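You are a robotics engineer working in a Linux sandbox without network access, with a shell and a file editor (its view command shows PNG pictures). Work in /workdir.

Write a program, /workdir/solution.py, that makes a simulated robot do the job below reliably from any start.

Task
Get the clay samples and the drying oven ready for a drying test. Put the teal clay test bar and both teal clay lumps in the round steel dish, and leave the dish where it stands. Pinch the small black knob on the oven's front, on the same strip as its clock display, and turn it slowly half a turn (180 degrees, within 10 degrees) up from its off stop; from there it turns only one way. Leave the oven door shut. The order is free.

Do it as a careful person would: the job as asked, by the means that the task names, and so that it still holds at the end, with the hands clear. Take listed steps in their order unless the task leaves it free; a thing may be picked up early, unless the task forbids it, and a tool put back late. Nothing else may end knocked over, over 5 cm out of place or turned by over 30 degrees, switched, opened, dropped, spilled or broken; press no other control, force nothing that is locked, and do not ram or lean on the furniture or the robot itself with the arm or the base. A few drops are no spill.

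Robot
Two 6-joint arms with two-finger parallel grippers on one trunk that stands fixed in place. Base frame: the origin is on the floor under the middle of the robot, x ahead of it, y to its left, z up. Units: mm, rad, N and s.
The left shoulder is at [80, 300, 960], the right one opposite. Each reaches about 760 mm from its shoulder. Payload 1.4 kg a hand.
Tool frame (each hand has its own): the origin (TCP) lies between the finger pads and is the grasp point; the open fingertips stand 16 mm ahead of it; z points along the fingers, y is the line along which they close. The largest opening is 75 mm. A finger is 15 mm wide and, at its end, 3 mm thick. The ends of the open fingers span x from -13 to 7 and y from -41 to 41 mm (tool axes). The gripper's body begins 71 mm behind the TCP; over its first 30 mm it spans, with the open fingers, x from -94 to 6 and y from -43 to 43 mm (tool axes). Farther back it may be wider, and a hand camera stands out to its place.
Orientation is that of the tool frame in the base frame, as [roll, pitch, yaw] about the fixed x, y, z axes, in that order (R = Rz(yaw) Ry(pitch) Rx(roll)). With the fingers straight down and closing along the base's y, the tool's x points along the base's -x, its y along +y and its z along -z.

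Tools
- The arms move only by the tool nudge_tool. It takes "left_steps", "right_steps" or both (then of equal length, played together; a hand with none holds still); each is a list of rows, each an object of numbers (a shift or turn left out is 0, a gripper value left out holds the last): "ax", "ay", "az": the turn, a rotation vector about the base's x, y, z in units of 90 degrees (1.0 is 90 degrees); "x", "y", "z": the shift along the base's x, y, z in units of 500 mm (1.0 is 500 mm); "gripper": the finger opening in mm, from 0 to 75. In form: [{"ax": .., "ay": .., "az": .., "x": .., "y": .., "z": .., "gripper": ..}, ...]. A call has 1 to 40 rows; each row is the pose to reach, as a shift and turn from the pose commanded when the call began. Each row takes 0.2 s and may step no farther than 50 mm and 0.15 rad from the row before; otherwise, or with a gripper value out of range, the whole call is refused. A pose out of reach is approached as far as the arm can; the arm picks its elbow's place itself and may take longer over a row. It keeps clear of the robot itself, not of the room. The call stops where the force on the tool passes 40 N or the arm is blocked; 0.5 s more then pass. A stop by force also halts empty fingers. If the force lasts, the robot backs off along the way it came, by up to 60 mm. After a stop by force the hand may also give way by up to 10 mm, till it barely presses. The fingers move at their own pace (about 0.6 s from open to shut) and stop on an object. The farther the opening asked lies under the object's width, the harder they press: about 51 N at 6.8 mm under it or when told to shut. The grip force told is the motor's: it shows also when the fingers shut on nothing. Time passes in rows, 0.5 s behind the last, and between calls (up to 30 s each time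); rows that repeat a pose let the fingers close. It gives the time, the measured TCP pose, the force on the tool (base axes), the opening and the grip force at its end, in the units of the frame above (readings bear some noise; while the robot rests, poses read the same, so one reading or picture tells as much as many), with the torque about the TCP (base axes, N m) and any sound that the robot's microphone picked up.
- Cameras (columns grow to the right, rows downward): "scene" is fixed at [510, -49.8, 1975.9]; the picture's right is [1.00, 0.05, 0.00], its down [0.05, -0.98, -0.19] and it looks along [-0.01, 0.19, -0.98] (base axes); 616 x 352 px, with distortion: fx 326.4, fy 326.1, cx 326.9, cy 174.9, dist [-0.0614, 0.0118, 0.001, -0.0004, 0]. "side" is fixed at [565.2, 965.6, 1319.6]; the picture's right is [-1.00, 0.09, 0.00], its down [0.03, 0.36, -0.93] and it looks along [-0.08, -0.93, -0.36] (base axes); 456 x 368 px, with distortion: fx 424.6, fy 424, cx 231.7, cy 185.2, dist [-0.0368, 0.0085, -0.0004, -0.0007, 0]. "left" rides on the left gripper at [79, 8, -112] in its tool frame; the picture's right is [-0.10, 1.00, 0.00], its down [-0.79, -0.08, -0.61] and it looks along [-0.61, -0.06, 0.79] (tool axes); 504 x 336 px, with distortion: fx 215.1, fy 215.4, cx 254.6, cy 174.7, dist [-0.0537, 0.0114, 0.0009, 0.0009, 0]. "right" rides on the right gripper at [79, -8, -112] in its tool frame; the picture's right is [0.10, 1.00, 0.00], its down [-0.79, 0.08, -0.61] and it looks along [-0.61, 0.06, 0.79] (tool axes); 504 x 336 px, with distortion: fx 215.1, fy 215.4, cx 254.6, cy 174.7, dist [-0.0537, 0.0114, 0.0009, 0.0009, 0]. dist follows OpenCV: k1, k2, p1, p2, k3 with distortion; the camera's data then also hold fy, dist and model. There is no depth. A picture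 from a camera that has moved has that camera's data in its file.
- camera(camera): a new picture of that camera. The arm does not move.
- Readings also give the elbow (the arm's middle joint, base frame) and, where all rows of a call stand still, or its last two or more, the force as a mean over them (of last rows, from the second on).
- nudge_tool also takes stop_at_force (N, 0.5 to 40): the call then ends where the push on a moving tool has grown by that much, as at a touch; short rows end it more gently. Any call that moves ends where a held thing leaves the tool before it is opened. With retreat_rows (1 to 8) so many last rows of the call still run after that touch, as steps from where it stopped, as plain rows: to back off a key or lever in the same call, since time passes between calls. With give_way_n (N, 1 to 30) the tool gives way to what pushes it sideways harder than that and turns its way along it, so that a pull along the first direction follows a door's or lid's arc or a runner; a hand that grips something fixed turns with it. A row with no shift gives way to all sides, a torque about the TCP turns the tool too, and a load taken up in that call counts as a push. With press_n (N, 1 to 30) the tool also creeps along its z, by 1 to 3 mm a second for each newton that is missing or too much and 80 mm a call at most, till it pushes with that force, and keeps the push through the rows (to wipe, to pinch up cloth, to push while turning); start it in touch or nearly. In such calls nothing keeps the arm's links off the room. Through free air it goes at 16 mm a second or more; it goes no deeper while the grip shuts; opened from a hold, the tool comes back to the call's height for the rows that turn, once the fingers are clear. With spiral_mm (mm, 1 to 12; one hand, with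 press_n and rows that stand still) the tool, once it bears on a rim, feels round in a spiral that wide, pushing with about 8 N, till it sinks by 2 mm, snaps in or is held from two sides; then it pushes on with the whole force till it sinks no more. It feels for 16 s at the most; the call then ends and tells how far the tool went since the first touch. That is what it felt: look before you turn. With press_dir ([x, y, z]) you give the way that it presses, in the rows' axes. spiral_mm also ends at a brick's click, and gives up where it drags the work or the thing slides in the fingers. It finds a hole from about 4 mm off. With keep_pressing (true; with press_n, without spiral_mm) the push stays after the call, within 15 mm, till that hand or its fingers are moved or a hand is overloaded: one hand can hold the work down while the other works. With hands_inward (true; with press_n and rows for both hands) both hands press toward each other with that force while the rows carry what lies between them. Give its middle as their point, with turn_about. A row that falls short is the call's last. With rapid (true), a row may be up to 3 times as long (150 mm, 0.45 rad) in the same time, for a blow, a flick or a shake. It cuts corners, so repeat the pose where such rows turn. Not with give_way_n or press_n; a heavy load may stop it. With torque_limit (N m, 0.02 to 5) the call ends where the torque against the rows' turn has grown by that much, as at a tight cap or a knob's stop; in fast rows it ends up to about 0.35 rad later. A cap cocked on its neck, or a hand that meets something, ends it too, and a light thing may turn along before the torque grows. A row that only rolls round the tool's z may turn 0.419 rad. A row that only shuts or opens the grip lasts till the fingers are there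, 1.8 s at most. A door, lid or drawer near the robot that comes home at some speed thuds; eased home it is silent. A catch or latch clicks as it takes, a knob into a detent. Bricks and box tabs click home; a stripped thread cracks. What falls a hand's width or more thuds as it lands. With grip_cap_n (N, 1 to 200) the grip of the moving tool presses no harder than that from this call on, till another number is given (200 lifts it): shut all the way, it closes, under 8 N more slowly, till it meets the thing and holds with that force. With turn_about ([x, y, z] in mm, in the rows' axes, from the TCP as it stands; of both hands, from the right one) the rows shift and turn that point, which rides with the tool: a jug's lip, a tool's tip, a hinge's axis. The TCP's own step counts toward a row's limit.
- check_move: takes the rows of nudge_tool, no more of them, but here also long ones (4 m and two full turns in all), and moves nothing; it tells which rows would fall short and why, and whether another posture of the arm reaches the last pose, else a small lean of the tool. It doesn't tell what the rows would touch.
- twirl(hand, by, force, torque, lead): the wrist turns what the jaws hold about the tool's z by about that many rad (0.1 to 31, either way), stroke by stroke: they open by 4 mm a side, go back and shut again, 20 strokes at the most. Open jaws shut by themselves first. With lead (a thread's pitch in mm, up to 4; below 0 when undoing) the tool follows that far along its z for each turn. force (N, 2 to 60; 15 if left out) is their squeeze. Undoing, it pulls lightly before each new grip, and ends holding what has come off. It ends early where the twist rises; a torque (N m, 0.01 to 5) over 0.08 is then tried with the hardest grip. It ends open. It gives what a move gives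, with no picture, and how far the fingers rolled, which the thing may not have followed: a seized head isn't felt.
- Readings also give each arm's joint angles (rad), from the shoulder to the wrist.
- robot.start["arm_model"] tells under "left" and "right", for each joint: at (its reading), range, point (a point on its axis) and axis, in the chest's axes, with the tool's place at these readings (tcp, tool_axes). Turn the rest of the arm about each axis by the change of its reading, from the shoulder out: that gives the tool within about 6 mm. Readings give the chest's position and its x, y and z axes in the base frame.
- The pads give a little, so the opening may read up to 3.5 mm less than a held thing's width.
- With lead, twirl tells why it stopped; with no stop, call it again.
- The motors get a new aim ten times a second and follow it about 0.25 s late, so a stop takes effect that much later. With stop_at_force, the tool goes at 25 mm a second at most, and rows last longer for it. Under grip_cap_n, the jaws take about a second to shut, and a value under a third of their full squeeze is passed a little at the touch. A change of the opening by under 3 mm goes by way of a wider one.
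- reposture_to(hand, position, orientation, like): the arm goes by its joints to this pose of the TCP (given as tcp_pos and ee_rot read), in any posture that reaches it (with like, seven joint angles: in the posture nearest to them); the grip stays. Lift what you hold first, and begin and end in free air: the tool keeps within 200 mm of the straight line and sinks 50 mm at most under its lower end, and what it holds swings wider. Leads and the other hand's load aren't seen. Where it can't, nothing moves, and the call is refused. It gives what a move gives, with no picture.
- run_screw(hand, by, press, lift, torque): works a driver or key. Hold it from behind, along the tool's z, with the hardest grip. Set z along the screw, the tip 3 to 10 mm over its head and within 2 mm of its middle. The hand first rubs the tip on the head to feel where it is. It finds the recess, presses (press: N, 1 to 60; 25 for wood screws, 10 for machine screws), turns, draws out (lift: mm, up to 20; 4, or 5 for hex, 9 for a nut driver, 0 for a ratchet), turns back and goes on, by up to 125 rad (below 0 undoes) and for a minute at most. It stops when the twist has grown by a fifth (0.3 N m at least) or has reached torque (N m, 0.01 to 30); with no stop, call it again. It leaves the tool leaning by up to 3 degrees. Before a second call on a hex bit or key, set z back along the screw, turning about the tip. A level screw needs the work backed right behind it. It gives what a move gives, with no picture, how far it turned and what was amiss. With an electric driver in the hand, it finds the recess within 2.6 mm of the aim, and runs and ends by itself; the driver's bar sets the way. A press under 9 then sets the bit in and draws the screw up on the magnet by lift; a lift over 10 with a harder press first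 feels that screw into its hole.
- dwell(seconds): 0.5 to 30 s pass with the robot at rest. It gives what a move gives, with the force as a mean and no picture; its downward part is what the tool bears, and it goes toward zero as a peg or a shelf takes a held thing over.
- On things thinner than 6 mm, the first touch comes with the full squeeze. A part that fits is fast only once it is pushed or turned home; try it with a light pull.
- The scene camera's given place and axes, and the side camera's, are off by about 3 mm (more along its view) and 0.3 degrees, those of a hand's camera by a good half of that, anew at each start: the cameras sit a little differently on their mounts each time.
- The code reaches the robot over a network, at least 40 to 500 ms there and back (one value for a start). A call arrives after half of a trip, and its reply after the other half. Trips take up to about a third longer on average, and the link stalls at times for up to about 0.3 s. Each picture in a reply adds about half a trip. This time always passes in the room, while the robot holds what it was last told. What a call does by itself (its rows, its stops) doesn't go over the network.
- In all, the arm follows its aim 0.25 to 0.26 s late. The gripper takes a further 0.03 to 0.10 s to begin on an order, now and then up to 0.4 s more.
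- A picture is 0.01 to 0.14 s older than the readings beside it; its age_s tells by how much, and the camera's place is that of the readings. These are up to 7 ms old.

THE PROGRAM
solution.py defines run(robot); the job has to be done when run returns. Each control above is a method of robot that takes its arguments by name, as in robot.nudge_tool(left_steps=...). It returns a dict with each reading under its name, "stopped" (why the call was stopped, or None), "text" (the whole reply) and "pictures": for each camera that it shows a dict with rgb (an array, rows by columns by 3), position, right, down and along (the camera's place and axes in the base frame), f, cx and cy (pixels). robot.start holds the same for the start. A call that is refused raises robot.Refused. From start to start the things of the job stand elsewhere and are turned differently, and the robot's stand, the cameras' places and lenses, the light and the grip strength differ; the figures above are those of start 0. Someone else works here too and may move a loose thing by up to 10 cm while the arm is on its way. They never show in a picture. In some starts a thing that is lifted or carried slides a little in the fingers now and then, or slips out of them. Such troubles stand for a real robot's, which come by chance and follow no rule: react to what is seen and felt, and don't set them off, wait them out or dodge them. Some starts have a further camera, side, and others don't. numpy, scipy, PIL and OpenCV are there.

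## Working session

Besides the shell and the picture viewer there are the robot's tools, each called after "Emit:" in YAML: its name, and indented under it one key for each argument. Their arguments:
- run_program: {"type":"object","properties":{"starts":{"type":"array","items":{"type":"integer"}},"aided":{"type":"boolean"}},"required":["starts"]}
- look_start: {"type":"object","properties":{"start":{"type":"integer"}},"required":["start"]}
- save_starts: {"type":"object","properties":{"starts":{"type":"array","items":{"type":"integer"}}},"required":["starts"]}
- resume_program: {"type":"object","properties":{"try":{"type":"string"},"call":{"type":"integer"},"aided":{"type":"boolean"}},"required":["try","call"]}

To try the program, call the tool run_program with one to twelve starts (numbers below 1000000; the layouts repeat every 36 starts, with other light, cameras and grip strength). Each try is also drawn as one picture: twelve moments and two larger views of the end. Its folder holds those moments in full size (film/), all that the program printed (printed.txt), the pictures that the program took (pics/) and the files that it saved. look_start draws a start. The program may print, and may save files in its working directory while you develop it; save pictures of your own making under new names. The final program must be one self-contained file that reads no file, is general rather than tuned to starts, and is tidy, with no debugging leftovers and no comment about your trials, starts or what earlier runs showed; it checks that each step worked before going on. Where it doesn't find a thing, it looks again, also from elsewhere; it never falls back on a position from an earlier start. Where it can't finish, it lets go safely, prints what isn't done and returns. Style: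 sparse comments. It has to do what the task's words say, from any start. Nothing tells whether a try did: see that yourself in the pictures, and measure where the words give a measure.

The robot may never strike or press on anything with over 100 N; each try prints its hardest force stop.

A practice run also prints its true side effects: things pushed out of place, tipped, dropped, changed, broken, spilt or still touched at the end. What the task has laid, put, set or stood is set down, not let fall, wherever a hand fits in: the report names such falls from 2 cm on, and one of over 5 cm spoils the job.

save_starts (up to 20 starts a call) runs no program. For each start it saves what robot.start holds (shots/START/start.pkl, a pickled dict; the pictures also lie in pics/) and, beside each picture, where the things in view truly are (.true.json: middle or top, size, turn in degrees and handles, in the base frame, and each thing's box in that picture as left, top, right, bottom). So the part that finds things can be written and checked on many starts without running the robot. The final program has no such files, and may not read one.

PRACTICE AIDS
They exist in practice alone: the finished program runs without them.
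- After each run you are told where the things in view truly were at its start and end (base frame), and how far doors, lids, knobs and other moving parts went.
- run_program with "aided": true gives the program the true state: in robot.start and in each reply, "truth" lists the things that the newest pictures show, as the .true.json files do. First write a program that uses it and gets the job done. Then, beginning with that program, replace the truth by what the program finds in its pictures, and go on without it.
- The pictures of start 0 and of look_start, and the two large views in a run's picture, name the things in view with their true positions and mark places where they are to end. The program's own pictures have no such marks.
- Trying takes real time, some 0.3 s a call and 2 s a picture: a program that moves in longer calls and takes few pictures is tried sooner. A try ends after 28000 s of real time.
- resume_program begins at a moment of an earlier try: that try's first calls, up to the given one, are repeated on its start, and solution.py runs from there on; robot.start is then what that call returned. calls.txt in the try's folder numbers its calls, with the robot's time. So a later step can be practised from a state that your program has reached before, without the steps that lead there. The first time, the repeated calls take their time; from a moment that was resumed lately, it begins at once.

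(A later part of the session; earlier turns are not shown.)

```bash
cd /workdir && cat src/5_job.py
```

```text
class Job:
    def __init__(self, robot):
        self.robot, self.belief = robot, Belief()
        self.arms = {hand: Arm(robot, self.belief, hand) for hand in HANDS}
        self.rng = np.random.default_rng(1)
        self.setbacks = self.rakes = 0
        self.doubted, self.filling = [], {}

    def persist(self, step, rounds):
        """Repeats a step while it fails or says that there is more to do; True if it gets through."""
        self.setbacks = 0
        for _ in range(rounds):
            try:
                if not step():
                    return True
                self.setbacks = 0
            except (Trouble, ValueError, self.robot.Refused) as trouble:
                print(f"Setback: {trouble}.")
                self.setbacks += 1
                if self.setbacks > 7:
                    break
        return False

    # Looking

    @property
    def clay(self):
        return {name: self.belief[name] for name in CLAY if name in self.belief.known}

    @property
    def contents(self):
        return {name: place for name, place in self.clay.items() if lies_in(name, place, self.belief["dish"])}

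    def room(self, brush=0.0):
        return Room(self.belief["oven"], {name: self.belief[name] for name in self.belief.known - {"oven"}}, brush)

    def view(self, camera):
        picture = self.robot.camera(camera=camera)["pictures"][camera]
        joints, widths, loads = ({hand: getattr(arm, key) for hand, arm in self.arms.items()} for key in ("joints", "width", "load"))
        return View(camera, picture, joints, widths, loads)

    def look(self, camera, needed="oven"):
        """Refines the belief with a picture. If the needed thing or the dish is not where it
        should be, that calls for a new survey, unless one has already found it in that place again."""
        view = self.view(camera)
        share = {"dish": 1.0, needed: 0.0, **self.belief.observe(view)}
        for name in (needed, "dish"):
            place = self.belief[name][:2]
            if share[name] < (0.5 if name == needed else 0.3) and all(np.linalg.norm(place - p) > 12 for p in self.doubted):
                self.doubted.append(place)
                raise Trouble(f"the {name} is not seen where it was")
        return view

    def look_out(self, arm, target):
        """A picture of a point on the bench from the hand's camera, if the arm gets there."""
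        q = lookout(self.room(), arm.hand, target)
        if q is None:
            return None
        self.travel(arm, q, OPEN)
        view = self.view(arm.hand)
        return view if self.belief.observe(view) else None

    def find_workplace(self):
        for camera in ("scene", "scene") + HANDS:
            view = self.view(camera)
            score, place = find_oven(self.belief, view)[0]
            self.belief.put("oven", place, 8)
            if self.belief.observe(view) and score > 45:
                return
            for arm in self.arms.values():
                arm.follow(np.linspace(arm.q, arm.q * (1, 0, 0, 0, 0, 0) + FOLDED, 12), 200)
        raise Trouble("the oven was not found")

    def calibrate(self, arm):
        """Learns the arm's joint errors from views of the oven's front."""
        targets = out_of([(-70, y, 0) for y in (0, 160, 300, 420)], self.belief["oven"])
        good = 0
        for target in sorted(targets, key=lambda t: np.linalg.norm(t[:2] - ARM_BASE[arm.hand][:2])):
            good += self.look_out(arm, target) is not None
            if good == 2:
                break
        if not good:
            raise Trouble(f"the {arm.hand} hand's camera does not make out the oven")
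        arm.calibrated = True

    def verify(self, view, places, spread, least):
        """Takes up those of the places at which a picture shows enough of the thing's outline."""
        for name, place in places.items():
            self.belief.put(name, place, spread)
        share = self.belief.observe(view)
        for name in places:
            self.belief.put(name, self.belief[name], 4)
            if share.get(name, 0.5) < least:
                self.belief.known.discard(name)

    def take_stock(self, view):
        """Adds what a picture shows to what is known, beginning with how the dish was last filled."""
        if "dish" not in self.belief.known:
            score, dish = find_dish(self.belief, view)
            if score < 0.38:
                return
            self.belief.put("dish", dish)
            self.verify(view, {name: place + dish for name, place in self.filling.items()}, 6, 0.55)
        self.verify(view, find_clay(self.belief, view), 8, 0.35)
        self.belief.put("dish", self.belief["dish"], 4)
        self.recall()

    def recall(self):
        """Pieces in the dish may hide one another; those known to have been there still are."""
        for kind in KINDS:
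            seen = [place[:2] for name, place in self.contents.items() if name in kind]
            earlier = [place + self.belief["dish"] for name, place in self.filling.items() if name in kind]
            earlier.sort(key=lambda place: min([np.linalg.norm(place[:2] - other) for other in seen], default=0))
            for name, place in zip([name for name in kind if name not in self.clay], earlier[len(seen):]):
                self.belief.put(name, place)

    def survey(self):
        """Finds the dish and the clay anew: from above, and with the hands if something is missing."""
        self.park()
        if "dish" in self.belief.known:
            self.filling = {name: place - self.belief["dish"] for name, place in self.contents.items()}
        self.belief.known = {"oven"}
        self.take_stock(self.view("scene"))
        targets = [(-110, y, 0) for y in (80, 240, 400, 560, -70, 720)] + [(60, 480, 0)]
        for target in out_of(targets, self.belief["oven"]):
            if len(self.clay) == len(CLAY):
                break
            arm = min(self.arms.values(), key=lambda a: np.linalg.norm(target[:2] - ARM_BASE[a.hand][:2]))
            view = self.look_out(self.use(arm.hand), target + self.setbacks * self.rng.normal(0, 12, 3))
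            if view is not None:
                self.take_stock(view)

    # Moving

    def travel(self, arm, q, opening):
        path = route(self.room(), arm.hand, arm.q, q, opening, self.rng)
        if path is None:
            raise Trouble(f"the {arm.hand} arm has no free way")
        arm.follow(path, 200, opening)

    def park(self, hands=HANDS):
        for hand in hands:
            arm, rest = self.arms[hand], rest_joints(hand, self.belief["oven"])
            if abs(arm.q - rest).max() > 0.15:
                self.travel(arm, rest, arm.width)

    def use(self, hand):
        self.park(set(HANDS) - {hand})
        if not self.arms[hand].calibrated:
            self.calibrate(self.arms[hand])
        return self.arms[hand]

    def top(self, arm):
        """The nearby pose in which the fingers or their load are higher than the dish's rim."""
        (p, R), front = arm.pose, arm.front
        over_dish = np.linalg.norm(front[:, :2] - self.belief["dish"][:2], axis=1).min() < DISH_R
        part = max(1 - (front[:, 2].min() - BENCH_Z) / RISE, 0)
        return p + part * (RISE * Z if over_dish else way_out(R)), R

    def carry(self, arm, goal):
        room = self.room()
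        path = carry_route(room, arm.hand, self.top(arm), goal, arm.width, arm.load, self.rng)
        if path is None:
            raise Trouble(f"the {arm.hand} arm has no free way with its load")
        arm.follow(np.vstack([arm.q, skim(room, arm.hand, path, arm.width, arm.load)]), 130)

    # The clay

    def slots(self, name):
        waiting = [other for other in CLAY if other != name and other not in self.contents]
        return dish_slots(name, self.belief["dish"], self.contents, waiting)

    def target(self, plan, width, load):
        """The place for a held piece, the tool's pose there, and the way up to carrying height."""
        spot = plan.spot
        if spot is None:
            slots = self.slots(plan.name)
            slack = drop_slack(self.room().without(plan.name), plan.hand, plan.name, plan.hold, slots, width)
            value = merit(slack) - 0.3 * abs(wrap(slots[0][:, 2] - plan.heading))
            spot = slots[0][np.argmax(value + 0.3 * self.setbacks * self.rng.normal(size=len(value)))]
        p, R = pinch_pose(plan.name, plan.hold, spot, spot[2])
        p[2] += max(BENCH_Z + spot[3] - (p + load @ R.T)[:, 2].min(), 0)
        return spot, p, R, way_out(R, spot[3])

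    def grasp(self, plan):
        place = self.belief[plan.name]
        heading = plan.heading + (wrap(place[2] - plan.heading, np.pi) if plan.name == "bar" else 0)
        p, R = pinch_pose(plan.name, plan.hold, place, heading)
        return p, R, way_out(R, place[3])

    def outline(self, name, p, R):
        """A piece in the tool's frame, once the fingers have centred it."""
        points = (out_of(SHAPES[name], self.belief[name]) - p) @ R
        return points - points.mean(0) * Y

    def feasible(self, plan):
        room, width = self.room().without(plan.name), grip_width(plan.name)
        p, R, way = self.grasp(plan)
        load = self.outline(plan.name, p, R)
        _, end, end_R, end_way = self.target(plan, width, load)
        return carry_route(room, plan.hand, (p + way, R), (end + end_way, end_R), width, load, self.rng) is not None

    def transfers(self, name, brush):
        return plan_transfers(self.room(brush).without(name), name, self.belief[name], self.slots(name))

    def next_move(self, loose):
        """The bar before the lumps; with room to spare, else brushing past things, else by raking.
        After setbacks the choice is varied."""
        def ranked(plans, variety):
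            return sorted(plans, key=lambda plan: variety * self.rng.normal() - plan.merit)

        groups = [[name for name in loose if name in kind] for kind in KINDS]
        for names in groups if self.setbacks < 4 else groups[::-1]:
            for brush in (0, 8):
                plans = ranked([plan for name in names for plan in self.transfers(name, brush)], self.setbacks)
                for plan in filter(self.feasible, plans[:8]):
                    return plan
            rakes = [plan for name in names for plan in plan_rakes(self.room().without(name), name, self.belief[name])]
            if rakes:
                return ranked(rakes, self.rakes + self.setbacks)[0]
        raise Trouble(f"the {loose[0]} cannot be reached")

    def pick(self, arm, plan):
        name, bar = plan.name, plan.name == "bar"
        p, R, way = self.grasp(plan)
        self.travel(arm, inverse(arm.hand, p + way, R), plan.hold.opening)
        for _ in range(3):
            self.belief.loosen([name], 5)
            self.look(arm.hand, name)
            before, (p, R, way) = p, self.grasp(plan)
            arm.settle(p + way, R, 3, 2)
            if np.linalg.norm(p - before) < 6:
                break
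        arm.line(p + 0.55 * way, R, 60)
        if arm.approach(p, R, 2.0) > 10:
            raise Trouble(f"the fingers do not get round the {name}")
        if not bar:
            arm.press(p - 5 * Z, R)
        arm.grip(0, 200 if bar else 28)
        width, (p, R) = arm.width, arm.pose
        if width < 18:
            raise Trouble(f"the fingers missed the {name}")
        arm.load, arm.weight = self.outline(name, p, R), 1.0 if bar else 0.35
        self.belief.known.discard(name)
        arm.line(p + SKIM * Z, R, 50)
        if arm.width < width - 4:
            raise Trouble(f"the {name} slides in the fingers")

    def set_down(self, arm, plan):
        """Sets the held piece down in its new place, or else takes it back to above its old one."""
        origin = self.top(arm)
        try:
            self.look("scene")
            for _ in range(3):
                spot, p, R, way = self.target(plan, arm.width + 2, arm.load)
                self.carry(arm, (p + way, R))
                if plan.spot is None:
                    before = self.belief["dish"]
                    self.belief.loosen(["dish", *self.contents], 10)
                    self.look(arm.hand, "dish")
                    shift = self.belief["dish"] - before
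                    if np.linalg.norm(shift) > 8:
                        continue
                    spot, p = spot + shift, p + shift[:3]
                    arm.settle(p + way, R, 2.5)
                arm.approach(p, R, 2.5)
                if arm.pose[0][2] < p[2] + 14 + 6 * self.setbacks:
                    arm.load = None
                    self.belief.put(plan.name, spot)
                    return
            raise Trouble(f"the {plan.name} cannot be set down")
        except Trouble:
            if arm.load is not None:
                self.carry(arm, origin)
            raise

    def let_go(self, arm):
        """Lowers what the hand still holds until it rests, then opens and rises."""
        if arm.load is not None:
            p, R = arm.pose
            with suppress(Trouble):
                arm.approach(p + (BENCH_Z - arm.front[:, 2].min()) * Z, R, 3)
        arm.load, arm.weight = None, 0.0
        arm.grip(arm.width + 10)
        arm.line(*self.top(arm), 70)

    def rake(self, arm, plan):
        self.travel(arm, inverse(arm.hand, plan.p + 30 * Z + 0.3 * plan.pull, plan.R), 0)
        before = self.belief[plan.name]
        self.belief.loosen([plan.name], 5)
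        self.look(arm.hand, plan.name)
        p = plan.p + (self.belief[plan.name] - before)[:3] * (1, 1, 0)
        self.rakes += 1
        arm.settle(p + 16 * Z, plan.R, 3)
        arm.approach(p, plan.R, 2)
        arm.line(p - 25 * Z, plan.R, 35)
        arm.line(p + plan.pull - 25 * Z, plan.R, 35)

    def move_clay(self):
        """Takes stock and, unless all the clay is seen in the dish, makes one move and says so."""
        self.survey()
        loose = [name for name in self.clay if name not in self.contents]
        if len(self.contents) == len(CLAY):
            return False
        if not loose:
            self.setbacks += 2
            raise Trouble("the dish or some of the clay was not found")
        plan = self.next_move(loose)
        arm = self.use(plan.hand)
        try:
            if isinstance(plan, Rake):
                self.rake(arm, plan)
            else:
                self.pick(arm, plan)
                self.set_down(arm, plan)
        finally:
            self.let_go(arm)
        return True

    # The knob

    def spin(self, arm):
        closing = rot(Z, -self.belief["oven"][2]) @ arm.pose[1][:, 1]
        return np.arctan2(closing[2], closing[1])

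    def read_knob(self, arm):
        """The knob's angle as seen, if that can be so after what the hand has turned."""
        angle = knob_angle(self.belief, self.look(arm.hand))
        if angle is not None and abs(angle - self.belief.knob_angle) < rad(75):
            self.belief.knob_angle = angle
        return self.belief.knob_angle

    def stroke(self, arm, pose, first, size):
        """Pinches the knob with the hand spun to a first angle, turns it, lets go and draws back."""
        arm.follow(inverse(arm.hand, *pose(np.linspace(self.spin(arm), first, 12), 35)), 150)
        arm.settle(*pose(first, 35), 3, 1)
        self.look(arm.hand)
        arm.settle(*pose(first, 26), 2.5)
        try:
            if arm.approach(*pose(first, 0), 2.5) < 6:
                arm.grip(0)
                if abs(arm.width - 2 * KNOB_R) < 6:
                    before = self.spin(arm)
                    try:
                        arm.follow(inverse(arm.hand, *pose(before + np.linspace(0, size, 14), 0)), 75)
                    finally:
                        self.belief.knob_angle += self.spin(arm) - before
        finally:
            arm.grip(KNOB_OPENING)
            arm.line(*pose(self.spin(arm), 35), 60)

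    def turn_knob(self):
        if self.setbacks:
            self.survey()
        plan = plan_strokes(self.belief["oven"], self.room().things)
        arm = self.use(plan.hand)

        def pose(spin, back):
            return knob_pose(self.belief["oven"], plan.tilt, spin, plan.back + back)

        self.travel(arm, inverse(arm.hand, *pose(plan.spin, 35)), KNOB_OPENING)
        for attempt in range(9):
            rest = np.pi - self.read_knob(arm)
            if abs(rest) < rad(4 if attempt < 7 else 6):
                return
            size = rest / np.ceil(abs(rest) / plan.size)
            self.stroke(arm, pose, plan.spin + (plan.size - size) / 2, size)
        raise Trouble("the knob does not come to half a turn")


def run(robot):
    job = Job(robot)
    if not job.persist(job.find_workplace, 2):
        print("Not done: the clay is not in the dish and the knob is not turned, as the oven was not found.")
        return
    job.persist(job.move_clay, 24)
    if not job.persist(job.turn_knob, 5):
        print(f"Not done: the knob stands at about {np.degrees(job.belief.knob_angle):.0f} degrees instead of 180.")
    if not job.persist(job.move_clay, 10):
        print("Not done: not seen in the dish are the", ", the ".join(n for n in CLAY if n not in job.contents) + ".")
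    if not job.persist(job.park, 3):
        print("Not done: the hands could not be drawn back.")
```

```bash
cd /workdir && cat src/2_vision.py
```

```text
def knob_body():
    disc = ring(KNOB_R, 0, 20)[:, :2]
    return np.vstack([np.c_[np.full(20, x), disc + (0, KNOB_Z)] for x in (0, -KNOB_BODY)])


def knob_fin(angle):
    return corners((-KNOB_BODY, -KNOB_FIN), (-4.5, 4.5), (-16, 16)) @ rot(X, angle).T + (0, 0, KNOB_Z)


LUMP_SHAPE = np.vstack([ring(r, BENCH_Z + h, 12) for r, h in ((10, 1), (20, 8), (19, 15), (9, 23))])
RIM, FLOOR_EDGE = ring(DISH_R, BENCH_Z + DISH_H, 48), ring(DISH_FLOOR_R, BENCH_Z + 12, 48)
SHAPES = {"bar": corners(np.linspace(*BAR[0], 5), *BAR[1:]), "dish": np.r_[RIM, ring(DISH_FLOOR_R, BENCH_Z + 6, 48)],
          LUMPS[0]: LUMP_SHAPE, LUMPS[1]: LUMP_SHAPE}
DISPLAY = corners([0.3], (250.7, 359.4), (944.8, 998.3))
WINDOW = corners([0], (16, 302), (1136, 1364))
# Straight edges: their ends, and the way to the darker side where there is one.
BENCH_EDGES = [((BENCH_FRONT, -150, BENCH_Z), (BENCH_FRONT, 900, BENCH_Z), None),
               ((-215, BENCH_END, BENCH_Z), (-20, BENCH_END, BENCH_Z), None)]
STRIP_EDGES = [((-2.6, -75, 919.1), (-2.6, 395, 919.1), -Z), ((-8.3, -75, 1028.5), (-8.3, 395, 1028.5), Z)]

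OVEN_EDGES = [((x, -80, z), (x, 400, z)) for x, z in ((-10, 1476), (32, 1476), (0, 914))]
OVEN_EDGES += [((0, y, z), (200, y, z)) for y, z in ((-85, 1476), (407, 1476), (407, 914))]
OVEN_EDGES += [((-9, y, 1030), (-9, y, 1470)) for y in (-86, 407)]
BLACK_PARTS = np.r_[np.linspace((-61, -44, 1165), (-61, -44, 1348), 14), corners((-45, -32, -19), [-44], (1178, 1334)),
                    corners((-5, -10, -15), (-7, 0, 7), [KNOB_Z + 4])]


def teal_tint(rgb):
    """How much more teal each pixel is than the picture's greys."""
    smooth = cv2.GaussianBlur(rgb, (0, 0), 0.9)
    tint = np.log(smooth + 4) @ np.float32([-1, 0.5, 0.5])
    top = smooth.max(2)
    usual = np.percentile(tint[(top > np.percentile(top, 25)) & (top <= max(235, np.percentile(top, 50)))], 40)
    return np.clip(tint - np.float32(usual), 0, 0.16) * np.clip((245 - top) / 20, 0, 1) * np.clip(top / 30 - 0.4, 0, 1)


class View:
    """A picture, with the readings that go with it."""

    def __init__(self, name, picture, joints, widths, loads):
        self.name, self.joints, self.widths, self.loads = name, joints, widths, loads
        self.rgb = np.asarray(picture["rgb"], np.float32)
        self.grey = np.log(self.rgb @ np.float32([0.7, 0.3, 0]) + 8)
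        self.teal = teal_tint(self.rgb)
        self.shade = self.grey - 3 * self.teal
        self.position = np.array(picture["position"], float)
        self.axes = Rotation.from_matrix(np.array([picture[k] for k in ("right", "down", "along")]).T).as_matrix()
        self.focal = np.array([picture["f"], picture.get("fy", picture["f"])], float)
        self.centre = np.array([picture["cx"], picture["cy"]], float)
        self.dist = np.array(picture.get("dist", np.zeros(5)), float)

    def pixels(self, P, pose):
        """Pixels of points; nan for those far outside the field of view."""
        C = (P - pose[0]) @ pose[1]
        depth = np.where(C[..., 2] > 0.5 * np.linalg.norm(C, axis=-1), C[..., 2], np.nan)
        x, y = C[..., 0] / depth, C[..., 1] / depth
        k1, k2, p1, p2, k3 = self.dist
        r2 = x * x + y * y
        g = 1 + r2 * (k1 + r2 * (k2 + r2 * k3))
        return np.stack([x * g + 2 * p1 * x * y + p2 * (r2 + 2 * x * x),
                         y * g + 2 * p2 * x * y + p1 * (r2 + 2 * y * y)], -1) * self.focal + self.centre

    def gradients(self, blur, free):
        smooth = cv2.GaussianBlur(self.shade * free, (0, 0), blur) / (cv2.GaussianBlur(free, (0, 0), blur) + 1e-3)
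        return np.dstack([cv2.Sobel(smooth, cv2.CV_32F, *d) * free for d in ((1, 0), (0, 1))]) * (blur / 3.2)


def lookup(image, pixels, mode=cv2.INTER_LINEAR):
    return cv2.remap(image, np.nan_to_num(pixels, nan=-9.0).astype(np.float32), None, mode)


def unit(v):
    return v / (np.linalg.norm(v, axis=-1, keepdims=True) + 1e-9)


def across(v):
    return unit(v[..., ::-1] * (1, -1))


def edge_strength(gradient, normals, signed):
    """0 to 1 for an edge along the model's; below 0 for one across it or of the wrong sign."""
    g = (gradient * normals).sum(-1)
    skew = abs((gradient * across(normals)).sum(-1))
    return np.tanh((np.where(signed, g, 0.7 * abs(g)) - 0.5 * skew) / 0.4)


class Belief:
    """Kalman filter over the places of things and the errors of cameras and joint readings."""

    PLAY = rad([0.2, 0.17, 0.2, 0.22, 0.22, 0.3])

    def __init__(self):
        spread = {"scene": [3, 3, 4] + [rad(0.25)] * 3}
        for hand in HANDS:
            spread[hand] = rad([0.5, 1.8, 2.4, 2.8, 1.8, 3.2])
            spread[hand + " play"] = self.PLAY
            spread[hand + " mount"] = [1.5] * 3 + [rad(0.17)] * 3
        for name in ("oven", "dish") + CLAY:
            spread[name] = [1, 1, 0, 1, 0]
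        ends = np.cumsum([len(s) for s in spread.values()])
        self.slot = {k: slice(e - len(s), e) for (k, s), e in zip(spread.items(), ends)}
        self.x = np.zeros(ends[-1])
        self.P = np.diag(np.concatenate(list(spread.values())) ** 2)
        self.steps = np.where(np.diag(self.P) >= 1, 0.05, 2e-4)
        self.known = set()
        self.knob_angle = 0.0
        self.rng = np.random.default_rng(0)
        for hand in HANDS:
            self.tie_to_fingertips(hand)

    def tie_to_fingertips(self, hand):
        """The joint errors largely cancel at the fingertips, which lie only millimetres off."""
        q, s = inverse(hand, ARM_BASE[hand] + (420, 0, -50), tool(0, 0.3)), self.slot[hand]
        J = (forward(hand, q + 1e-4 * np.eye(6))[0] - forward(hand, q)[0]).T / 1e-4
        self.P[s, s] = np.linalg.inv(np.linalg.inv(self.P[s, s]) + J.T @ J / 6.0**2)

    def __getitem__(self, name):
        return self.x[self.slot[name]].copy()

    def put(self, name, place, spread=5.0):
        s, leaning = self.slot[name], abs(place[4]) > 0.01
        turn = {"bar": 0.07, "oven": 0.015}.get(name, 0)
        self.x[s], self.P[s], self.P[:, s] = place, 0, 0
        self.P[s, s] = np.diag(np.square([spread, spread, turn, 4 * leaning, 0.08 * leaning]))
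        self.known.add(name)

    def loosen(self, names, spread):
        """Allows for things having been shifted together."""
        for axis in (0, 1):
            i = [self.slot[name].start + axis for name in names]
            self.P[np.ix_(i, i)] += spread**2

    def moved(self, hand, by):
        """The play in a joint is drawn anew as the joint travels."""
        s, keep = self.slot[hand + " play"], np.exp(-abs(by) / 0.25) * 0.97
        self.x[s] *= keep
        self.P[s] *= keep[:, None]
        self.P[:, s] *= keep
        self.P[s, s] += np.diag(self.PLAY**2 * (1 - keep**2))

    def offset(self, hand, x=None):
        x = self.x if x is None else x
        return x[self.slot[hand]] + x[self.slot[hand + " play"]]

    def camera(self, view, x=None):
        x = self.x if x is None else x
        if view.name not in HANDS:
            d = x[self.slot["scene"]]
            return view.position + d[:3], Rotation.from_rotvec(d[3:]).as_matrix() @ view.axes
        q, d = view.joints[view.name], x[self.slot[view.name + " mount"]]
        (p0, p), (R0, R) = forward(view.name, np.array([q, q + self.offset(view.name, x)]))
        return (p + R @ ((view.position - p0) @ R0 + d[:3]),
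                R @ Rotation.from_rotvec(d[3:]).as_matrix() @ R0.T @ view.axes)

    def free_pixels(self, view, margin=6):
        """1 where the robot's arms do not hide the view."""
        pose, hidden = self.camera(view), np.zeros(view.shade.shape, np.uint8)
        n = 2 * len(FINGER)
        for hand in HANDS:
            P, radii, _ = arm_spheres(hand, view.joints[hand] + self.offset(hand), view.widths[hand])
            rack = P[2 * n:2 * n + 12]
            for part in (P[:n], P[n:2 * n], rack, np.r_[rack, P[n + 11:n + 13], P[11:13]]):
                fill_hull(hidden, view.pixels(part, pose))
            if view.loads[hand] is not None:
                p, R = forward(hand, view.joints[hand] + self.offset(hand))
                fill_hull(hidden, view.pixels(p + 1.1 * view.loads[hand] @ R.T, pose))
            own = hand == view.name
            for u, r, d in zip(view.pixels(P, pose), radii, np.linalg.norm(P - pose[0], axis=1)):
                if r > (20 if own else 0) and np.isfinite(u).all():
                    size = (r + (0 if own else 10)) / d * view.focal[0]
                    cv2.circle(hidden, tuple(u.astype(int).tolist()), int(size), 1, -1)
        size = 2 * margin + 1 if view.name in HANDS else 7
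        free = 1 - cv2.dilate(hidden, np.ones((size, size), np.uint8)).astype(np.float32)
        free[:3] = free[-3:] = free[:, :3] = free[:, -3:] = 0
        return free

    def outlines(self, view, x, spacing):
        """Points on the visible edges of the model, with their picture normals (dark to light)."""
        pose, in_hand = self.camera(view, x), view.name in HANDS
        bodies = [("oven", DISPLAY, 0.6), ("oven", knob_body(), 0.6), ("oven", knob_fin(self.knob_angle), 2.0)]
        if not in_hand:
            bodies += [("oven", corners(*HANDLE), None), ("oven", corners(*DOOR), None)]
        bodies += [(n, SHAPES[n], 0.8 if n == "bar" else 4.0) for n in CLAY if n in self.known]
        parts, hulls = [], []
        for name, V, doubt in bodies:
            world = out_of(V, x[self.slot[name]])
            u = view.pixels(world, pose)
            seen = np.isfinite(u).all(1)
            if seen.sum() < 3:
                continue
            V, u = V[seen], u[seen]
            i = cv2.convexHull(u.astype(np.float32), returnPoints=False)[:, 0]
            hulls.append((u[i].astype(np.float32), np.linalg.norm(world.mean(0) - pose[0])))
            if doubt is None or not seen.all():
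                continue
            side = u[np.roll(i, -1)] - u[i]
            run = np.r_[0, np.cumsum(np.linalg.norm(side, axis=1))]
            count = max(int(run[-1] / spacing), 14)
            at = (np.arange(count) + 0.5) / count * run[-1]
            j = np.searchsorted(run, at, "right") - 1
            f = ((at - run[j]) / (run[j + 1] - run[j]))[:, None]
            normals = across(side[j])
            normals *= np.sign(((u[i][j] - u[i].mean(0)) * normals).sum(1))[:, None]
            parts.append((name, V[i][j] * (1 - f) + V[np.roll(i, -1)][j] * f, normals, True, doubt, len(hulls) - 1))
        dish, oven = x[self.slot["dish"]], x[self.slot["oven"]]
        for V in (RIM, FLOOR_EDGE) if "dish" in self.known else ():
            u = view.pixels(out_of(V, dish), pose)
            parts.append(("dish", V, across(np.roll(u, 1, 0) - np.roll(u, -1, 0)), False, 1.5, None))
        for a, b, dark in BENCH_EDGES + (STRIP_EDGES if in_hand else []):
            V = np.linspace(a, b, int(np.linalg.norm(np.subtract(b, a)) / (2.5 * spacing)))
            u = view.pixels(out_of(V, oven), pose)
            normals = across(view.pixels(out_of(V + unit(V[1] - V[0]), oven), pose) - u)
            if dark is not None:
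                normals *= -np.sign(((view.pixels(out_of(V + dark, oven), pose) - u) * normals).sum(1))[:, None]
            parts.append(("oven", V, normals, dark is not None, 0.8, None))
        kept = []
        for name, V, normals, signed, doubt, own in parts:
            world = out_of(V, x[self.slot[name]])
            u, depth = view.pixels(world, pose), np.linalg.norm(world - pose[0], axis=1)
            ok = (abs(u - view.centre) < view.centre + 30).all(1) & np.isfinite(normals).all(1)
            if "dish" in self.known and V is not RIM:
                ok &= ~behind_wall(world - dish[:3] * (1, 1, 0), pose[0] - dish[:3] * (1, 1, 0))
            for k, (hull, distance) in enumerate(hulls):
                near = ok & (u > hull.min(0) - 2).all(1) & (u < hull.max(0) + 2).all(1) & (depth + 30 > distance)
                for m in np.flatnonzero(near & (k != own)):
                    ok[m] = cv2.pointPolygonTest(hull, tuple(u[m]), True) < -1.5
            if ok.any():
                kept.append((name, V[ok], normals[ok], np.full(ok.sum(), signed), doubt * view.focal[0] / depth[ok]))
        return kept

    def linearise(self, view, x, spacing):
        parts = self.outlines(view, x, spacing)
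        if not parts:
            return None

        def pixels(state):
            world = np.vstack([out_of(V, state[self.slot[name]]) for name, V, *_ in parts])
            return view.pixels(world, self.camera(view, state))

        u = pixels(x)
        J = np.zeros(u.shape + x.shape)
        names = [k for k in self.slot if k.startswith(view.name)] + [part[0] for part in parts]
        for i in {i for k in names for i in range(len(x))[self.slot[k]]}:
            J[..., i] = (pixels(x + self.steps[i] * (np.arange(len(x)) == i)) - u) / self.steps[i]
        group = np.concatenate([np.full(len(part[1]), k) for k, part in enumerate(parts)])
        normals, signed, doubt = (np.concatenate([part[k] for part in parts]) for k in (2, 3, 4))
        return u, np.nan_to_num(J), normals, signed, doubt, group, np.array([part[0] for part in parts])[group]

    def search(self, view, free, root):
        """Coarse to fine random search along the directions in which the picture is least sure."""
        z, basis, blur = np.zeros(len(self.x)), None, 6.0
        while blur > 1.4:
            model = self.linearise(view, self.x + root @ z, 7)
            if model is None:
                break
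            u, J, normals, signed, doubt, _, _ = model
            J = J @ root
            if basis is None:
                _, size, directions = np.linalg.svd(J.reshape(-1, len(z)), full_matrices=False)
                basis, cov = directions[:8].T, np.eye(8)
                blur = np.clip(np.linalg.norm(size) / np.sqrt(len(u)) / 2, 2, 6)
            tries = self.rng.multivariate_normal(np.zeros(8), cov, 2500)
            found = lookup(view.gradients(blur, free), u + np.tensordot(tries, J @ basis, (1, 2)))
            score = edge_strength(found, normals, signed) @ np.minimum(1, 1.5 / np.sqrt(doubt))
            best = tries[np.argsort(0.5 * np.square(tries + z @ basis).sum(1) - score)[:60]]
            z, cov, blur = z + basis @ best.mean(0), 1.5 * np.cov(best.T) + 0.003 * np.eye(8), blur * 0.8
        return z

    def observe(self, view):
        """Fits the model to a picture's edges. Gives the share of each thing's visible outline
        that was found, and learns nothing from a picture in which the fixtures do not fit."""
        free = self.free_pixels(view)
        values, vectors = np.linalg.eigh(self.P)
        root = vectors * np.sqrt(np.maximum(values, 0)) * (np.diag(self.P) > 0)[:, None]
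        z = self.search(view, free, root)
        smooth = cv2.GaussianBlur(view.shade, (0, 0), 0.7)
        along = np.arange(-14, 14.01, 0.25)
        for window in (5.0, 3.5, 2.5):
            model = self.linearise(view, self.x + root @ z, 4)
            if model is None:
                return {}
            u, J, normals, signed, doubt, group, names = model
            probes = u[:, None] + along[:, None] * normals[:, None]
            profile, reach = lookup(smooth, probes, cv2.INTER_CUBIC), np.minimum(window + 1.5 * doubt, 12)
            clear = ((lookup(free, probes) > 0.99) | (abs(along) > reach[:, None])).all(1)
            rise, at = profile[:, 8:] - profile[:, :-8], along[4:-4]
            rise = np.where(signed[:, None], rise, abs(rise))
            k = np.argmax(rise * np.exp(-0.5 * (at / reach[:, None]) ** 2), 1)
            miss, rise = at[k], rise[np.arange(len(k)), k]
            weight = clear * np.clip(rise / 0.2, 0, 1) ** 2 * (abs(miss) < reach)
            weight *= np.minimum(1, 12 / (np.bincount(group, weight) + 1e-9))[group]
            A, noise = np.einsum("mi,mij->mj", normals, J) @ root, np.hypot(0.7, doubt)
            dz = np.zeros_like(z)
            for _ in range(5):
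                w = weight / (noise**2 + (miss - A @ dz) ** 2 / 1.5)
                information = A.T @ (A * w[:, None]) + np.eye(len(z))
                dz = np.linalg.solve(information, A.T @ (w * miss) - z)
            z = z + dz
        hit = (rise > 0.07) & (abs(miss - A @ dz) < 1.6 * noise)
        share = {n: hit[clear & (names == n)].mean() for n in set(names) if (clear & (names == n)).sum() >= (20 if n == "oven" else 8)}
        if share.get("oven", max(share.values(), default=0)) < 0.5 or z @ z > 60:
            return {}
        self.x = self.x + root @ z
        self.P = root @ np.linalg.solve(information, root.T)
        return share


def behind_wall(P, eye):
    """Whether the dish's wall hides points from an eye; both are given from the dish's middle."""
    h = np.linspace(P[:, 2], BENCH_Z + DISH_H + 2, 12)
    ray = P + (eye - P) * ((h - P[:, 2]) / np.maximum(eye[2] - P[:, 2], 1))[..., None]
    gap = np.hypot(ray[..., 0], ray[..., 1]) - np.interp(h - BENCH_Z, (10, DISH_H), (DISH_FLOOR_R + 1, DISH_R))
    return (P[:, 2] < BENCH_Z + DISH_H) & np.where(gap[0] < 0, gap[-1] > -7, gap.min(0) < 2)


def fill_hull(mask, pixels):
    pixels = pixels[np.isfinite(pixels).all(1)]
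    if len(pixels) > 2:
        cv2.fillConvexPoly(mask, cv2.convexHull(pixels.round().astype(np.int32)), 1)


def find_oven(belief, view):
    """Likely places of the oven, the best first: along straight lines that may be the bench's edge."""
    pose, free = belief.camera(view), belief.free_pixels(view)
    gradient = view.gradients(1.3, free)
    smooth = cv2.GaussianBlur(view.shade, (0, 0), 1.0)
    dark = (cv2.morphologyEx(smooth, cv2.MORPH_CLOSE, np.ones((17, 17), np.uint8)) - smooth) * free

    def strength(a, b, count, signed):
        points = a[:, None] + np.linspace(0.03, 0.97, count)[:, None] * (b - a)[:, None]
        u = view.pixels(points, pose)
        normals = np.nan_to_num(across(view.pixels(points + unit(b - a)[:, None], pose) - u))
        return edge_strength(lookup(gradient, u), normals, signed).sum(1)

    yaw, distance = grid(rad(np.arange(-90, 90, 0.75)), np.arange(300, 800, 4.0))
    ahead, left = apply(rot(Z, yaw), X), apply(rot(Z, yaw), Y)
    foot = ahead * distance[:, None] + BENCH_Z * Z
    lines = strength(foot - 700 * left, foot + 700 * left, 70, False)
    edges = [(a, b, n, False) for (a, b, _), n in zip(BENCH_EDGES, (45, 14))] + [(a, b, 12, False) for a, b in OVEN_EDGES]
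    for outline, n in ((DISPLAY[[0, 2, 3, 1]], 4), (WINDOW[[0, 2, 3, 1]], 6)):
        edges += [(a, b, n, True) for a, b in zip(outline, np.roll(outline, -1, 0))]
    found = []
    for _ in range(12):
        k = np.argmax(lines)
        lines[(abs(yaw - yaw[k]) < 0.04) & (abs(distance - distance[k]) < 14)] = -np.inf
        dx, dy = grid((-8, -4, 0, 4, 8), np.arange(-800, 500, 4.0))
        origins = np.outer(distance[k] - BENCH_FRONT + dx, ahead[k]) + np.outer(dy, left[k])
        R = rot(Z, yaw[k])
        score = sum(strength(origins + R @ a, origins + R @ b, n, signed) for a, b, n, signed in edges)
        score += np.tanh(lookup(dark, view.pixels(origins[:, None] + BLACK_PARTS @ R.T, pose)) / 0.5).sum(1)
        for _ in range(2):
            i = np.argmax(score)
            found.append((score[i], np.r_[origins[i, :2], yaw[k], 0, 0]))
            score[abs(dy - dy[i]) < 30] = -np.inf
    return sorted(found, key=lambda f: -f[0])


class TopView:
    """A picture laid flat on a level plane over the bench, in the oven's frame."""

    STEP = 2.0

    def __init__(self, belief, view, height):
        self.view, self.oven, self.pose = view, belief["oven"], belief.camera(view)
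        x, y = np.meshgrid(np.arange(BENCH_FRONT - 90, 260, self.STEP), np.arange(BENCH_END - 90, 900, self.STEP))
        self.local = np.dstack([x, y, np.full_like(x, BENCH_Z + height)])
        self.world = out_of(self.local, self.oven)
        self.pixels = view.pixels(self.world, self.pose)
        hidden = 1 - belief.free_pixels(view)
        for box in (STRIP, DOOR, HANDLE, KNOB, SCALE):
            fill_hull(hidden, view.pixels(out_of(grid_points(box), self.oven), self.pose))
        ray = self.pose[0] - self.world
        self.seen = (lookup(1 - hidden, self.pixels) > 0.99) & (ray[..., 2] > 0.33 * np.linalg.norm(ray, axis=-1))
        self.on_bench = (x > BENCH_FRONT + 4) & (y > BENCH_END + 4)

    def covered(self, points):
        mask = np.zeros(self.view.shade.shape, np.float32)
        fill_hull(mask, self.view.pixels(points, self.pose))
        return lookup(mask, self.pixels) > 0.3

    def window(self, yaw=0.0, reach=80):
        x, y = np.meshgrid(*[np.arange(-reach, reach + 1, self.STEP)] * 2)
        return x * np.cos(yaw) + y * np.sin(yaw), y * np.cos(yaw) - x * np.sin(yaw)

    def place(self, index, yaw=0.0):
        return np.r_[self.world.reshape(-1, 3)[index, :2], yaw, 0, 0]


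def grid_points(box):
    return corners(*[np.linspace(lo, hi, 12) for lo, hi in box])


def correlate(image, kernel):
    return cv2.filter2D(image.astype(np.float32), -1, kernel.astype(np.float32), borderType=cv2.BORDER_CONSTANT)


def find_dish(belief, view):
    """The best match of the dish's rim and the edge of its floor, and how complete it is."""
    score = 0
    for circle, weight in ((RIM, 0.6), (FLOOR_EDGE, 0.4)):
        top = TopView(belief, view, circle[0, 2] - BENCH_Z)
        flat = cv2.GaussianBlur(lookup(view.grey, top.pixels), (0, 0), 0.8)
        g = (cv2.Sobel(flat, cv2.CV_32F, 1, 0) + 1j * cv2.Sobel(flat, cv2.CV_32F, 0, 1)) / 8
        seen = cv2.erode(top.seen.astype(np.uint8), np.ones((3, 3), np.uint8))
        field = g * g / (abs(g) ** 2 + 0.03**2) * seen
        x, y = top.window(reach=90)
        band = np.exp(-0.5 * ((np.hypot(x, y) - circle[0, 0]) / 3) ** 2)
        kernel = band / band.sum() * np.exp(2j * np.arctan2(y, x))
        match = correlate(field.real, kernel.real) + correlate(field.imag, kernel.imag)
        score = score + weight * match * top.on_bench / np.maximum(correlate(seen, abs(kernel)), 0.7)
    return score.max(), top.place(np.argmax(score))


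def find_clay(belief, view):
    """Places of the dark teal pieces, on the bench or in the dish, that are not known yet."""
    top, dish = TopView(belief, view, 13), belief["dish"]
    inside = top.covered(out_of(FLOOR_EDGE * (0.96, 0.96, 1), dish)) & top.covered(out_of(RIM * (0.92, 0.92, 1), dish))
    valid = top.seen & (inside | (top.on_bench & ~top.covered(out_of(SHAPES["dish"] * (1.05, 1.05, 1), dish))))
    flat, disc = lookup(view.shade, top.pixels), (np.hypot(*top.window(reach=36)) <= 36).astype(np.uint8)
    smooth = cv2.GaussianBlur(flat, (0, 0), 1.0)
    ground = cv2.erode(np.where(valid, cv2.dilate(np.where(valid, smooth, np.float32(0)), disc), np.float32(9)), disc)
    dark = np.clip((ground - flat - 0.12) / 0.4, 0, 1) * valid
    teal = lookup(view.teal, top.pixels) * valid

    def match(depth):
        core, edge = (depth < -2) / np.sum(depth < -2), ((depth > 7) & (depth < 15)) / np.sum((depth > 7) & (depth < 15))
        share = np.maximum(correlate(valid, core), 0.7)
        score = correlate(dark, core) / share - correlate(dark, edge) / np.maximum(correlate(valid, edge), 0.5)
        return score * np.clip(0.6 + correlate(teal, core) / share / 0.1, 0, 1)

    found = {}
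    for name in sorted(CLAY, key=lambda name: name not in belief.known):
        place = belief[name]
        if name not in belief.known:
            yaws = rad(np.arange(0, 180, 7.5)) if name == "bar" else [0.0]
            scores = np.array([match(np.maximum(abs(x) - 50, abs(y) - 15) if name == "bar" else np.hypot(x, y) - 18)
                               for x, y in map(top.window, yaws)])
            if scores.max() < 0.62:
                continue
            k, index = divmod(np.argmax(scores), dark.size)
            place = found[name] = resting(name, top.place(index, yaws[k] + top.oven[2]), dish)
        valid = valid & ~top.covered(out_of(SHAPES[name] * (1.1, 1.18, 1), place))
        dark = dark * valid
    return found


def knob_angle(belief, view):
    """The way the knob's white pointer points, sharpened by the straight edges of its fin; or None."""
    pose, free = belief.camera(view), belief.free_pixels(view, 3)

    def face(image, angle, along, aside):
        P = np.stack(np.broadcast_arrays(-KNOB_FIN, aside, along), -1) @ np.swapaxes(rot(X, angle), -1, -2)
        return lookup(image, view.pixels(out_of(P + KNOB_Z * Z, belief["oven"]), pose), cv2.INTER_CUBIC)

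    angles, along, aside = rad(np.arange(0, 360, 3)), np.linspace(6.5, 13, 8), np.arange(-6, 6.1, 0.5)
    strips = np.array([face(view.grey, a, along[:, None], aside) for a in angles])
    ridge = strips[..., 5:-5] - np.maximum(strips[..., :-10], strips[..., 10:])
    ridge = np.sort(ridge, 1)[:, :6].mean(1)
    ridge = ridge - np.maximum(np.roll(ridge, len(angles) // 2, 0)[:, ::-1], 0)
    score = (ridge * (1 - 0.03 * aside[5:-5] ** 2)).max(1)
    k = np.argmax(score + 0.3 * np.exp(-(wrap(angles - belief.knob_angle) / rad(30)) ** 2))
    if score[k] < 0.25:
        return None
    angle = angles[k]
    along, aside = np.meshgrid(np.arange(-14, 14.1, 0.5), np.arange(-10, 10.1, 0.5))
    for _ in range(4):
        d_aside, d_along = np.gradient(cv2.GaussianBlur(face(view.grey, angle, along, aside), (0, 0), 1.2))
        g = d_aside + 1j * d_along
        weight = np.clip(1.3 - (along / 11) ** 4 - (aside / 7.5) ** 4, 0, 1) * face(free, angle, along, aside)
        angle += np.angle(np.sum(weight * g * g * (abs(g.real) > 1.5 * abs(g.imag)) / (abs(g) + 0.05))) / 2
    return wrap(angle - rad(135)) + rad(135)
```

```bash
cd /workdir && cat dev/hook.py dev/summ.py dev/sub.py dev/t_state.py; ls dev; ls runs | tail -15; python3 dev/summ.py 019 | cut -c1-220
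```

```text
import pickle, sys, time, traceback
np.set_printoptions(precision=1, suppress=True, linewidth=200)
class Spy:
    def __init__(s, robot):
        s.r, s.start, s.Refused, s.log, s.n, s.truth, s.clock = robot, robot.start, robot.Refused, [('start', None, robot.start)], 0, {}, 0
        s.note(robot.start)
    def note(s, rd):
        s.clock = rd.get('clock', s.clock)
        k = 0
        for t in rd.get('truth') or []:
            n = t['name']
            if n == 'clay lump': n += str(k); k += 1
            s.truth[n] = t
    def __getattr__(s, name):
        def call(**kw):
            rd = getattr(s.r, name)(**kw); s.n += 1
            s.log.append((name, kw, {k: v for k, v in rd.items() if k != 'text'})); s.note(rd)
            if name == 'nudge_tool':
                h = 'left' if 'left_steps' in kw else 'right'
                if any('out of reach' in k for k in rd): print('Setback? OUT OF REACH', s.n, [v for k, v in rd.items() if 'out of reach' in k])
                if VERBOSE or rd['stopped']: print('      #%d t%.0f %s rows %d tcp' % (s.n, s.clock, h[0], len(kw[h + '_steps'])), np.array(rd[h + '_tcp_pos']), 'F', np.array(rd[h + '_ft_force']), 'w', rd[h + '_gripper_width'], rd[h + '_finger_force'], rd['stopped'] or '', rd.get('sounds', '') or '')
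            return rd
        return call
VERBOSE = True
def short(x):
    if isinstance(x, Arm): return x.hand
    if isinstance(x, View): return 'view:' + x.name
    if isinstance(x, Transfer): return 'T(%.1f %s %s t%.0f l%.0f s%d o%d h%.0f %s)' % (x.merit, x.name, x.hand, *np.degrees(x.hold[:2]), *x.hold[2:], np.degrees(x.heading), x.spot)
    if isinstance(x, Rake): return 'Rake(%.1f %s %s %s z%s pull%s)' % (x.merit, x.name, x.hand, x.p, x.R[:, 2] * 10, x.pull)
    if isinstance(x, dict): return '{' + ' '.join('%s:%s' % (str(k)[:4], short(v)) for k, v in sorted(x.items())) + '}'
    if isinstance(x, (float, np.floating)): return '%.2f' % x
    if isinstance(x, (list, tuple)): return '[' + ' '.join(map(short, x)) + ']'
    if isinstance(x, np.ndarray) and x.ndim > 1: return 'arr'
    if isinstance(x, Belief): return ''
    return str(x)
def trace(owner, name, before=True, after=None):
    f = owner[name] if isinstance(owner, dict) else getattr(owner, name)
    def g(*a, **k):
        args = ' '.join(short(x) for x in (a if isinstance(owner, dict) else a[1:]))
        if before: print('#%d t%.0f %s(%s)' % (SPY.n, SPY.clock, name, args))
        r = f(*a, **k)
        if not before or r is not None or after: print('   #%d %s(%s) -> %s %s' % (SPY.n, name, args, short(r), after(*a) if after else ''))
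        return r
    if isinstance(owner, dict): owner[name] = g
    else: setattr(owner, name, g)
def truths(*a):
    return 'TRUE ' + ' '.join('%s%s' % (n.split()[-1], t['centre'] + [t.get('yaw'), t.get('tilt')] if 'dial' not in n else t.get('now')) for n, t in SPY.truth.items() if n[:4] in ('clay', 'stee'))
def stock(job, *a):
    return short({n: job.belief[n] * (1, 1, 57.3, 1, 57.3) for n in job.belief.known}) + ' in ' + short(list(job.contents)) + '\n      ' + truths()
for n in ('calibrate', 'turn_knob', 'let_go', 'look_out', 'rake'): trace(Job, n)
for n in ('survey', 'pick', 'set_down'): trace(Job, n, True, stock)
trace(Job, 'read_knob', False, lambda j, *a: 'deg %.1f true %s' % (np.degrees(j.belief.knob_angle), [t.get('now') for n, t in SPY.truth.items() if 'dial' in n]))
_recall = Job.recall
def recall(j):
    k = set(j.clay); _recall(j)
    if set(j.clay) != k: print('   RECALLED', set(j.clay) - k)
Job.recall = recall
trace(Belief, 'observe', False, lambda b, v: ('off %s tcp %s' % (np.degrees(b.offset(v.name)), forward(v.name, v.joints[v.name] + b.offset(v.name))[0] - forward(v.name, v.joints[v.name])[0])) if v.name in HANDS else '')
trace(Arm, 'approach', False, lambda a, p, *r: 'err %s sag %s' % (a.pose[0] - p, np.degrees(a.sag)))
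OBS = []
def keep_observe(f):
    def g(b, v, *a, **k):
        fr, callers = sys._getframe(1), []
        while fr: callers.append(fr.f_code.co_name); fr = fr.f_back
        n = max(i for i, l in enumerate(SPY.log) if l[0] == 'camera' and l[1]['camera'] == v.name)
        e = dict(n=n, name=v.name, x=b.x.copy(), P=b.P.copy(), slot=b.slot, known=set(b.known), knob=b.knob_angle, joints=v.joints, widths=v.widths, loads=v.loads, truth=dict(SPY.truth), callers=callers)
        e['res'] = f(b, v, *a, **k); e['x1'], e['P1'] = b.x.copy(), b.P.copy(); OBS.append(e)
        return e['res']
    return g
Belief.observe = keep_observe(Belief.observe)
def keep_send(f):
    def g(arm, *a, **k):
        try: return f(arm, *a, **k)
        finally:
            if arm.load is not None and arm.width > 15 and SPY.truth:
                p, R = arm.pose
                t = min((t for n, t in SPY.truth.items() if 'clay' in n), key=lambda t: np.linalg.norm(np.array(t['centre']) - p))
                d = np.array(t['centre']) - p; h = np.arctan2(R[1, 2], R[0, 2])
                print('         held', t['name'][5:], (d @ rot(Z, h)), 'tilt', t.get('tilt'), 'z', t['centre'][2])
    return g
Arm.send = keep_send(Arm.send)
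for n in ('find_dish', 'find_clay', 'plan_strokes'): trace(globals(), n, False)
real_run = run
def run(robot):
    global SPY
    out = sys.stdout
    if not globals().get('REPLAY'): sys.stdout = open('trace.txt', 'w')
    SPY = Spy(robot); t = time.process_time()
    try:
        real_run(SPY)
    except Exception:
        traceback.print_exc(file=sys.stdout); print(traceback.format_exc()[-300:], file=out)
    finally:
        print('END calls %d clock %.0f cpu %.0f' % (SPY.n, SPY.clock, time.process_time() - t)); sys.stdout.flush(); sys.stdout = out
        if not globals().get('REPLAY'): pickle.dump(SPY.log, open('log.pkl', 'wb')); pickle.dump(OBS, open('obs.pkl', 'wb'))
import sys,os,re,pickle,numpy as np
for run in sorted(os.listdir('/workdir/runs'),key=lambda r:(r[:3],int(r[9:]))):
    if not any(run.startswith(a) for a in sys.argv[1:]): continue
    t=open(f'/workdir/runs/{run}/trace.txt').read()
    print(run,'picks',len(re.findall(r'^#\d+ t\d+ pick',t,re.M)),'rakes',len(re.findall(r'^#\d+ t\d+ rake',t,re.M)),'recall',t.count('RECALLED'),t.strip().split('\n')[-1])
    L=t.split('\n')
    for i,l in enumerate(L):
        if l.startswith(('Setback','Not done','Traceback')): print('     line',i,l[:150])
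def sub(f,a,b):
    f='/workdir/'+f; s=open(f).read(); assert s.count(a)==1,(f,a,s.count(a)); open(f,'w').write(s.replace(a,b))
def between(f,a,b,new):
    f='/workdir/'+f; s=open(f).read(); assert s.count(a)==1,(f,a,s.count(a)); i=s.index(a); j=s.index(b,i); open(f,'w').write(s[:i]+new+s[j:])
from common import *
def job_at(run,n):
    O=replay(run); e=[e for e in O if e['n']<=n][-1]; b,v=restore(e,True)
    j=Job.__new__(Job); j.belief=b; j.rng=np.random.default_rng(1); j.setbacks=j.rakes=0; j.doubted=[]
    return j
def T(x): return 'T(%.1f %s %s t%.0f l%.0f s%d o%d h%.0f %s)' % (x.merit, x.name, x.hand, *np.degrees(x.hold[:2]), *x.hold[2:], np.degrees(x.heading), x.spot)
if __name__=='__main__':
    j=job_at(sys.argv[1],int(sys.argv[2]))
    print({n:j.belief[n] for n in j.belief.known})
    for name in j.clay:
        if name in j.contents: continue
        s=j.slots(name); print(name,[(tuple(a[:2].round()),round(b,1)) for a,b in zip(s[0][::24],s[1][::24])])
        for p in j.transfers(name,0)[:8]: print(T(p))
G.pkl
ba.py
band.pkl
cam.py
common.py
em.py
ex1.py
ex2.py
ex3.py
ex_grip.py
ex_settle.py
exlib.py
feas.py
fr.py
fr2.py
fr3.py
fr4.py
held.py
hook.py
kin.py
o.png
ov.py
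p1.txt
p2.txt
pm.py
pnp.py
pnp.txt
replay.py
res.pkl
src_v1
sub.py
summ.py
t_aim.py
t_band.py
t_chroma.py
t_cmd.py
t_cmd2.py
t_cmd3.py
t_crop.py
t_det.py
t_det.txt
t_dish.py
t_dish2.py
t_edges.py
t_in.py
t_j.py
t_knob.py
t_knob2.py
t_lump.py
t_moved.py
t_obs.py
t_oven.py
t_oven.txt
t_plan.py
t_show.py
t_show2.py
t_skim.py
t_slips.py
t_state.py
t_stuck.py
t_why.py
x_anchor.py
016_start4
017_start13
018_start13
019_start0
019_start10
019_start11
019_start12
019_start13
019_start17
019_start20
019_start5
019_start6
019_start7
019_start8
019_start9
019_start0 picks 3 rakes 0 recall 0 END calls 142 clock 253 cpu 20
019_start5 picks 4 rakes 0 recall 0 END calls 171 clock 295 cpu 22
019_start6 picks 4 rakes 0 recall 0 END calls 203 clock 392 cpu 26
     line 237 Setback: the second lump cannot be set down.
019_start7 picks 6 rakes 0 recall 0 END calls 206 clock 336 cpu 30
     line 145 Setback: the left hand has lost its load.
     line 236 Setback: the fingers do not get round the first lump.
019_start8 picks 6 rakes 0 recall 0 END calls 230 clock 388 cpu 32
019_start9 picks 6 rakes 0 recall 0 END calls 221 clock 346 cpu 33
     line 42 Setback: the right hand has lost its load.
     line 144 Setback: the dish is not seen where it was.
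019_start10 picks 3 rakes 0 recall 0 END calls 148 clock 253 cpu 22
019_start11 picks 5 rakes 0 recall 0 END calls 173 clock 270 cpu 27
     line 85 Setback: the right hand has lost its load.
019_start12 picks 4 rakes 0 recall 0 END calls 181 clock 284 cpu 23
019_start13 picks 6 rakes 0 recall 0 END calls 215 clock 332 cpu 31
     line 92 Setback: the right hand has lost its load.
     line 229 Setback: the dish is not seen where it was.
019_start17 picks 7 rakes 0 recall 0 END calls 250 clock 440 cpu 31
     line 43 Setback: the right hand has lost its load.
     line 152 Setback: the left arm has no free way with its load.
     line 258 Setback: the first lump slides in the fingers.
     line 292 Setback: the left hand has lost its load.
019_start20 picks 3 rakes 0 recall 0 END calls 135 clock 217 cpu 21
```

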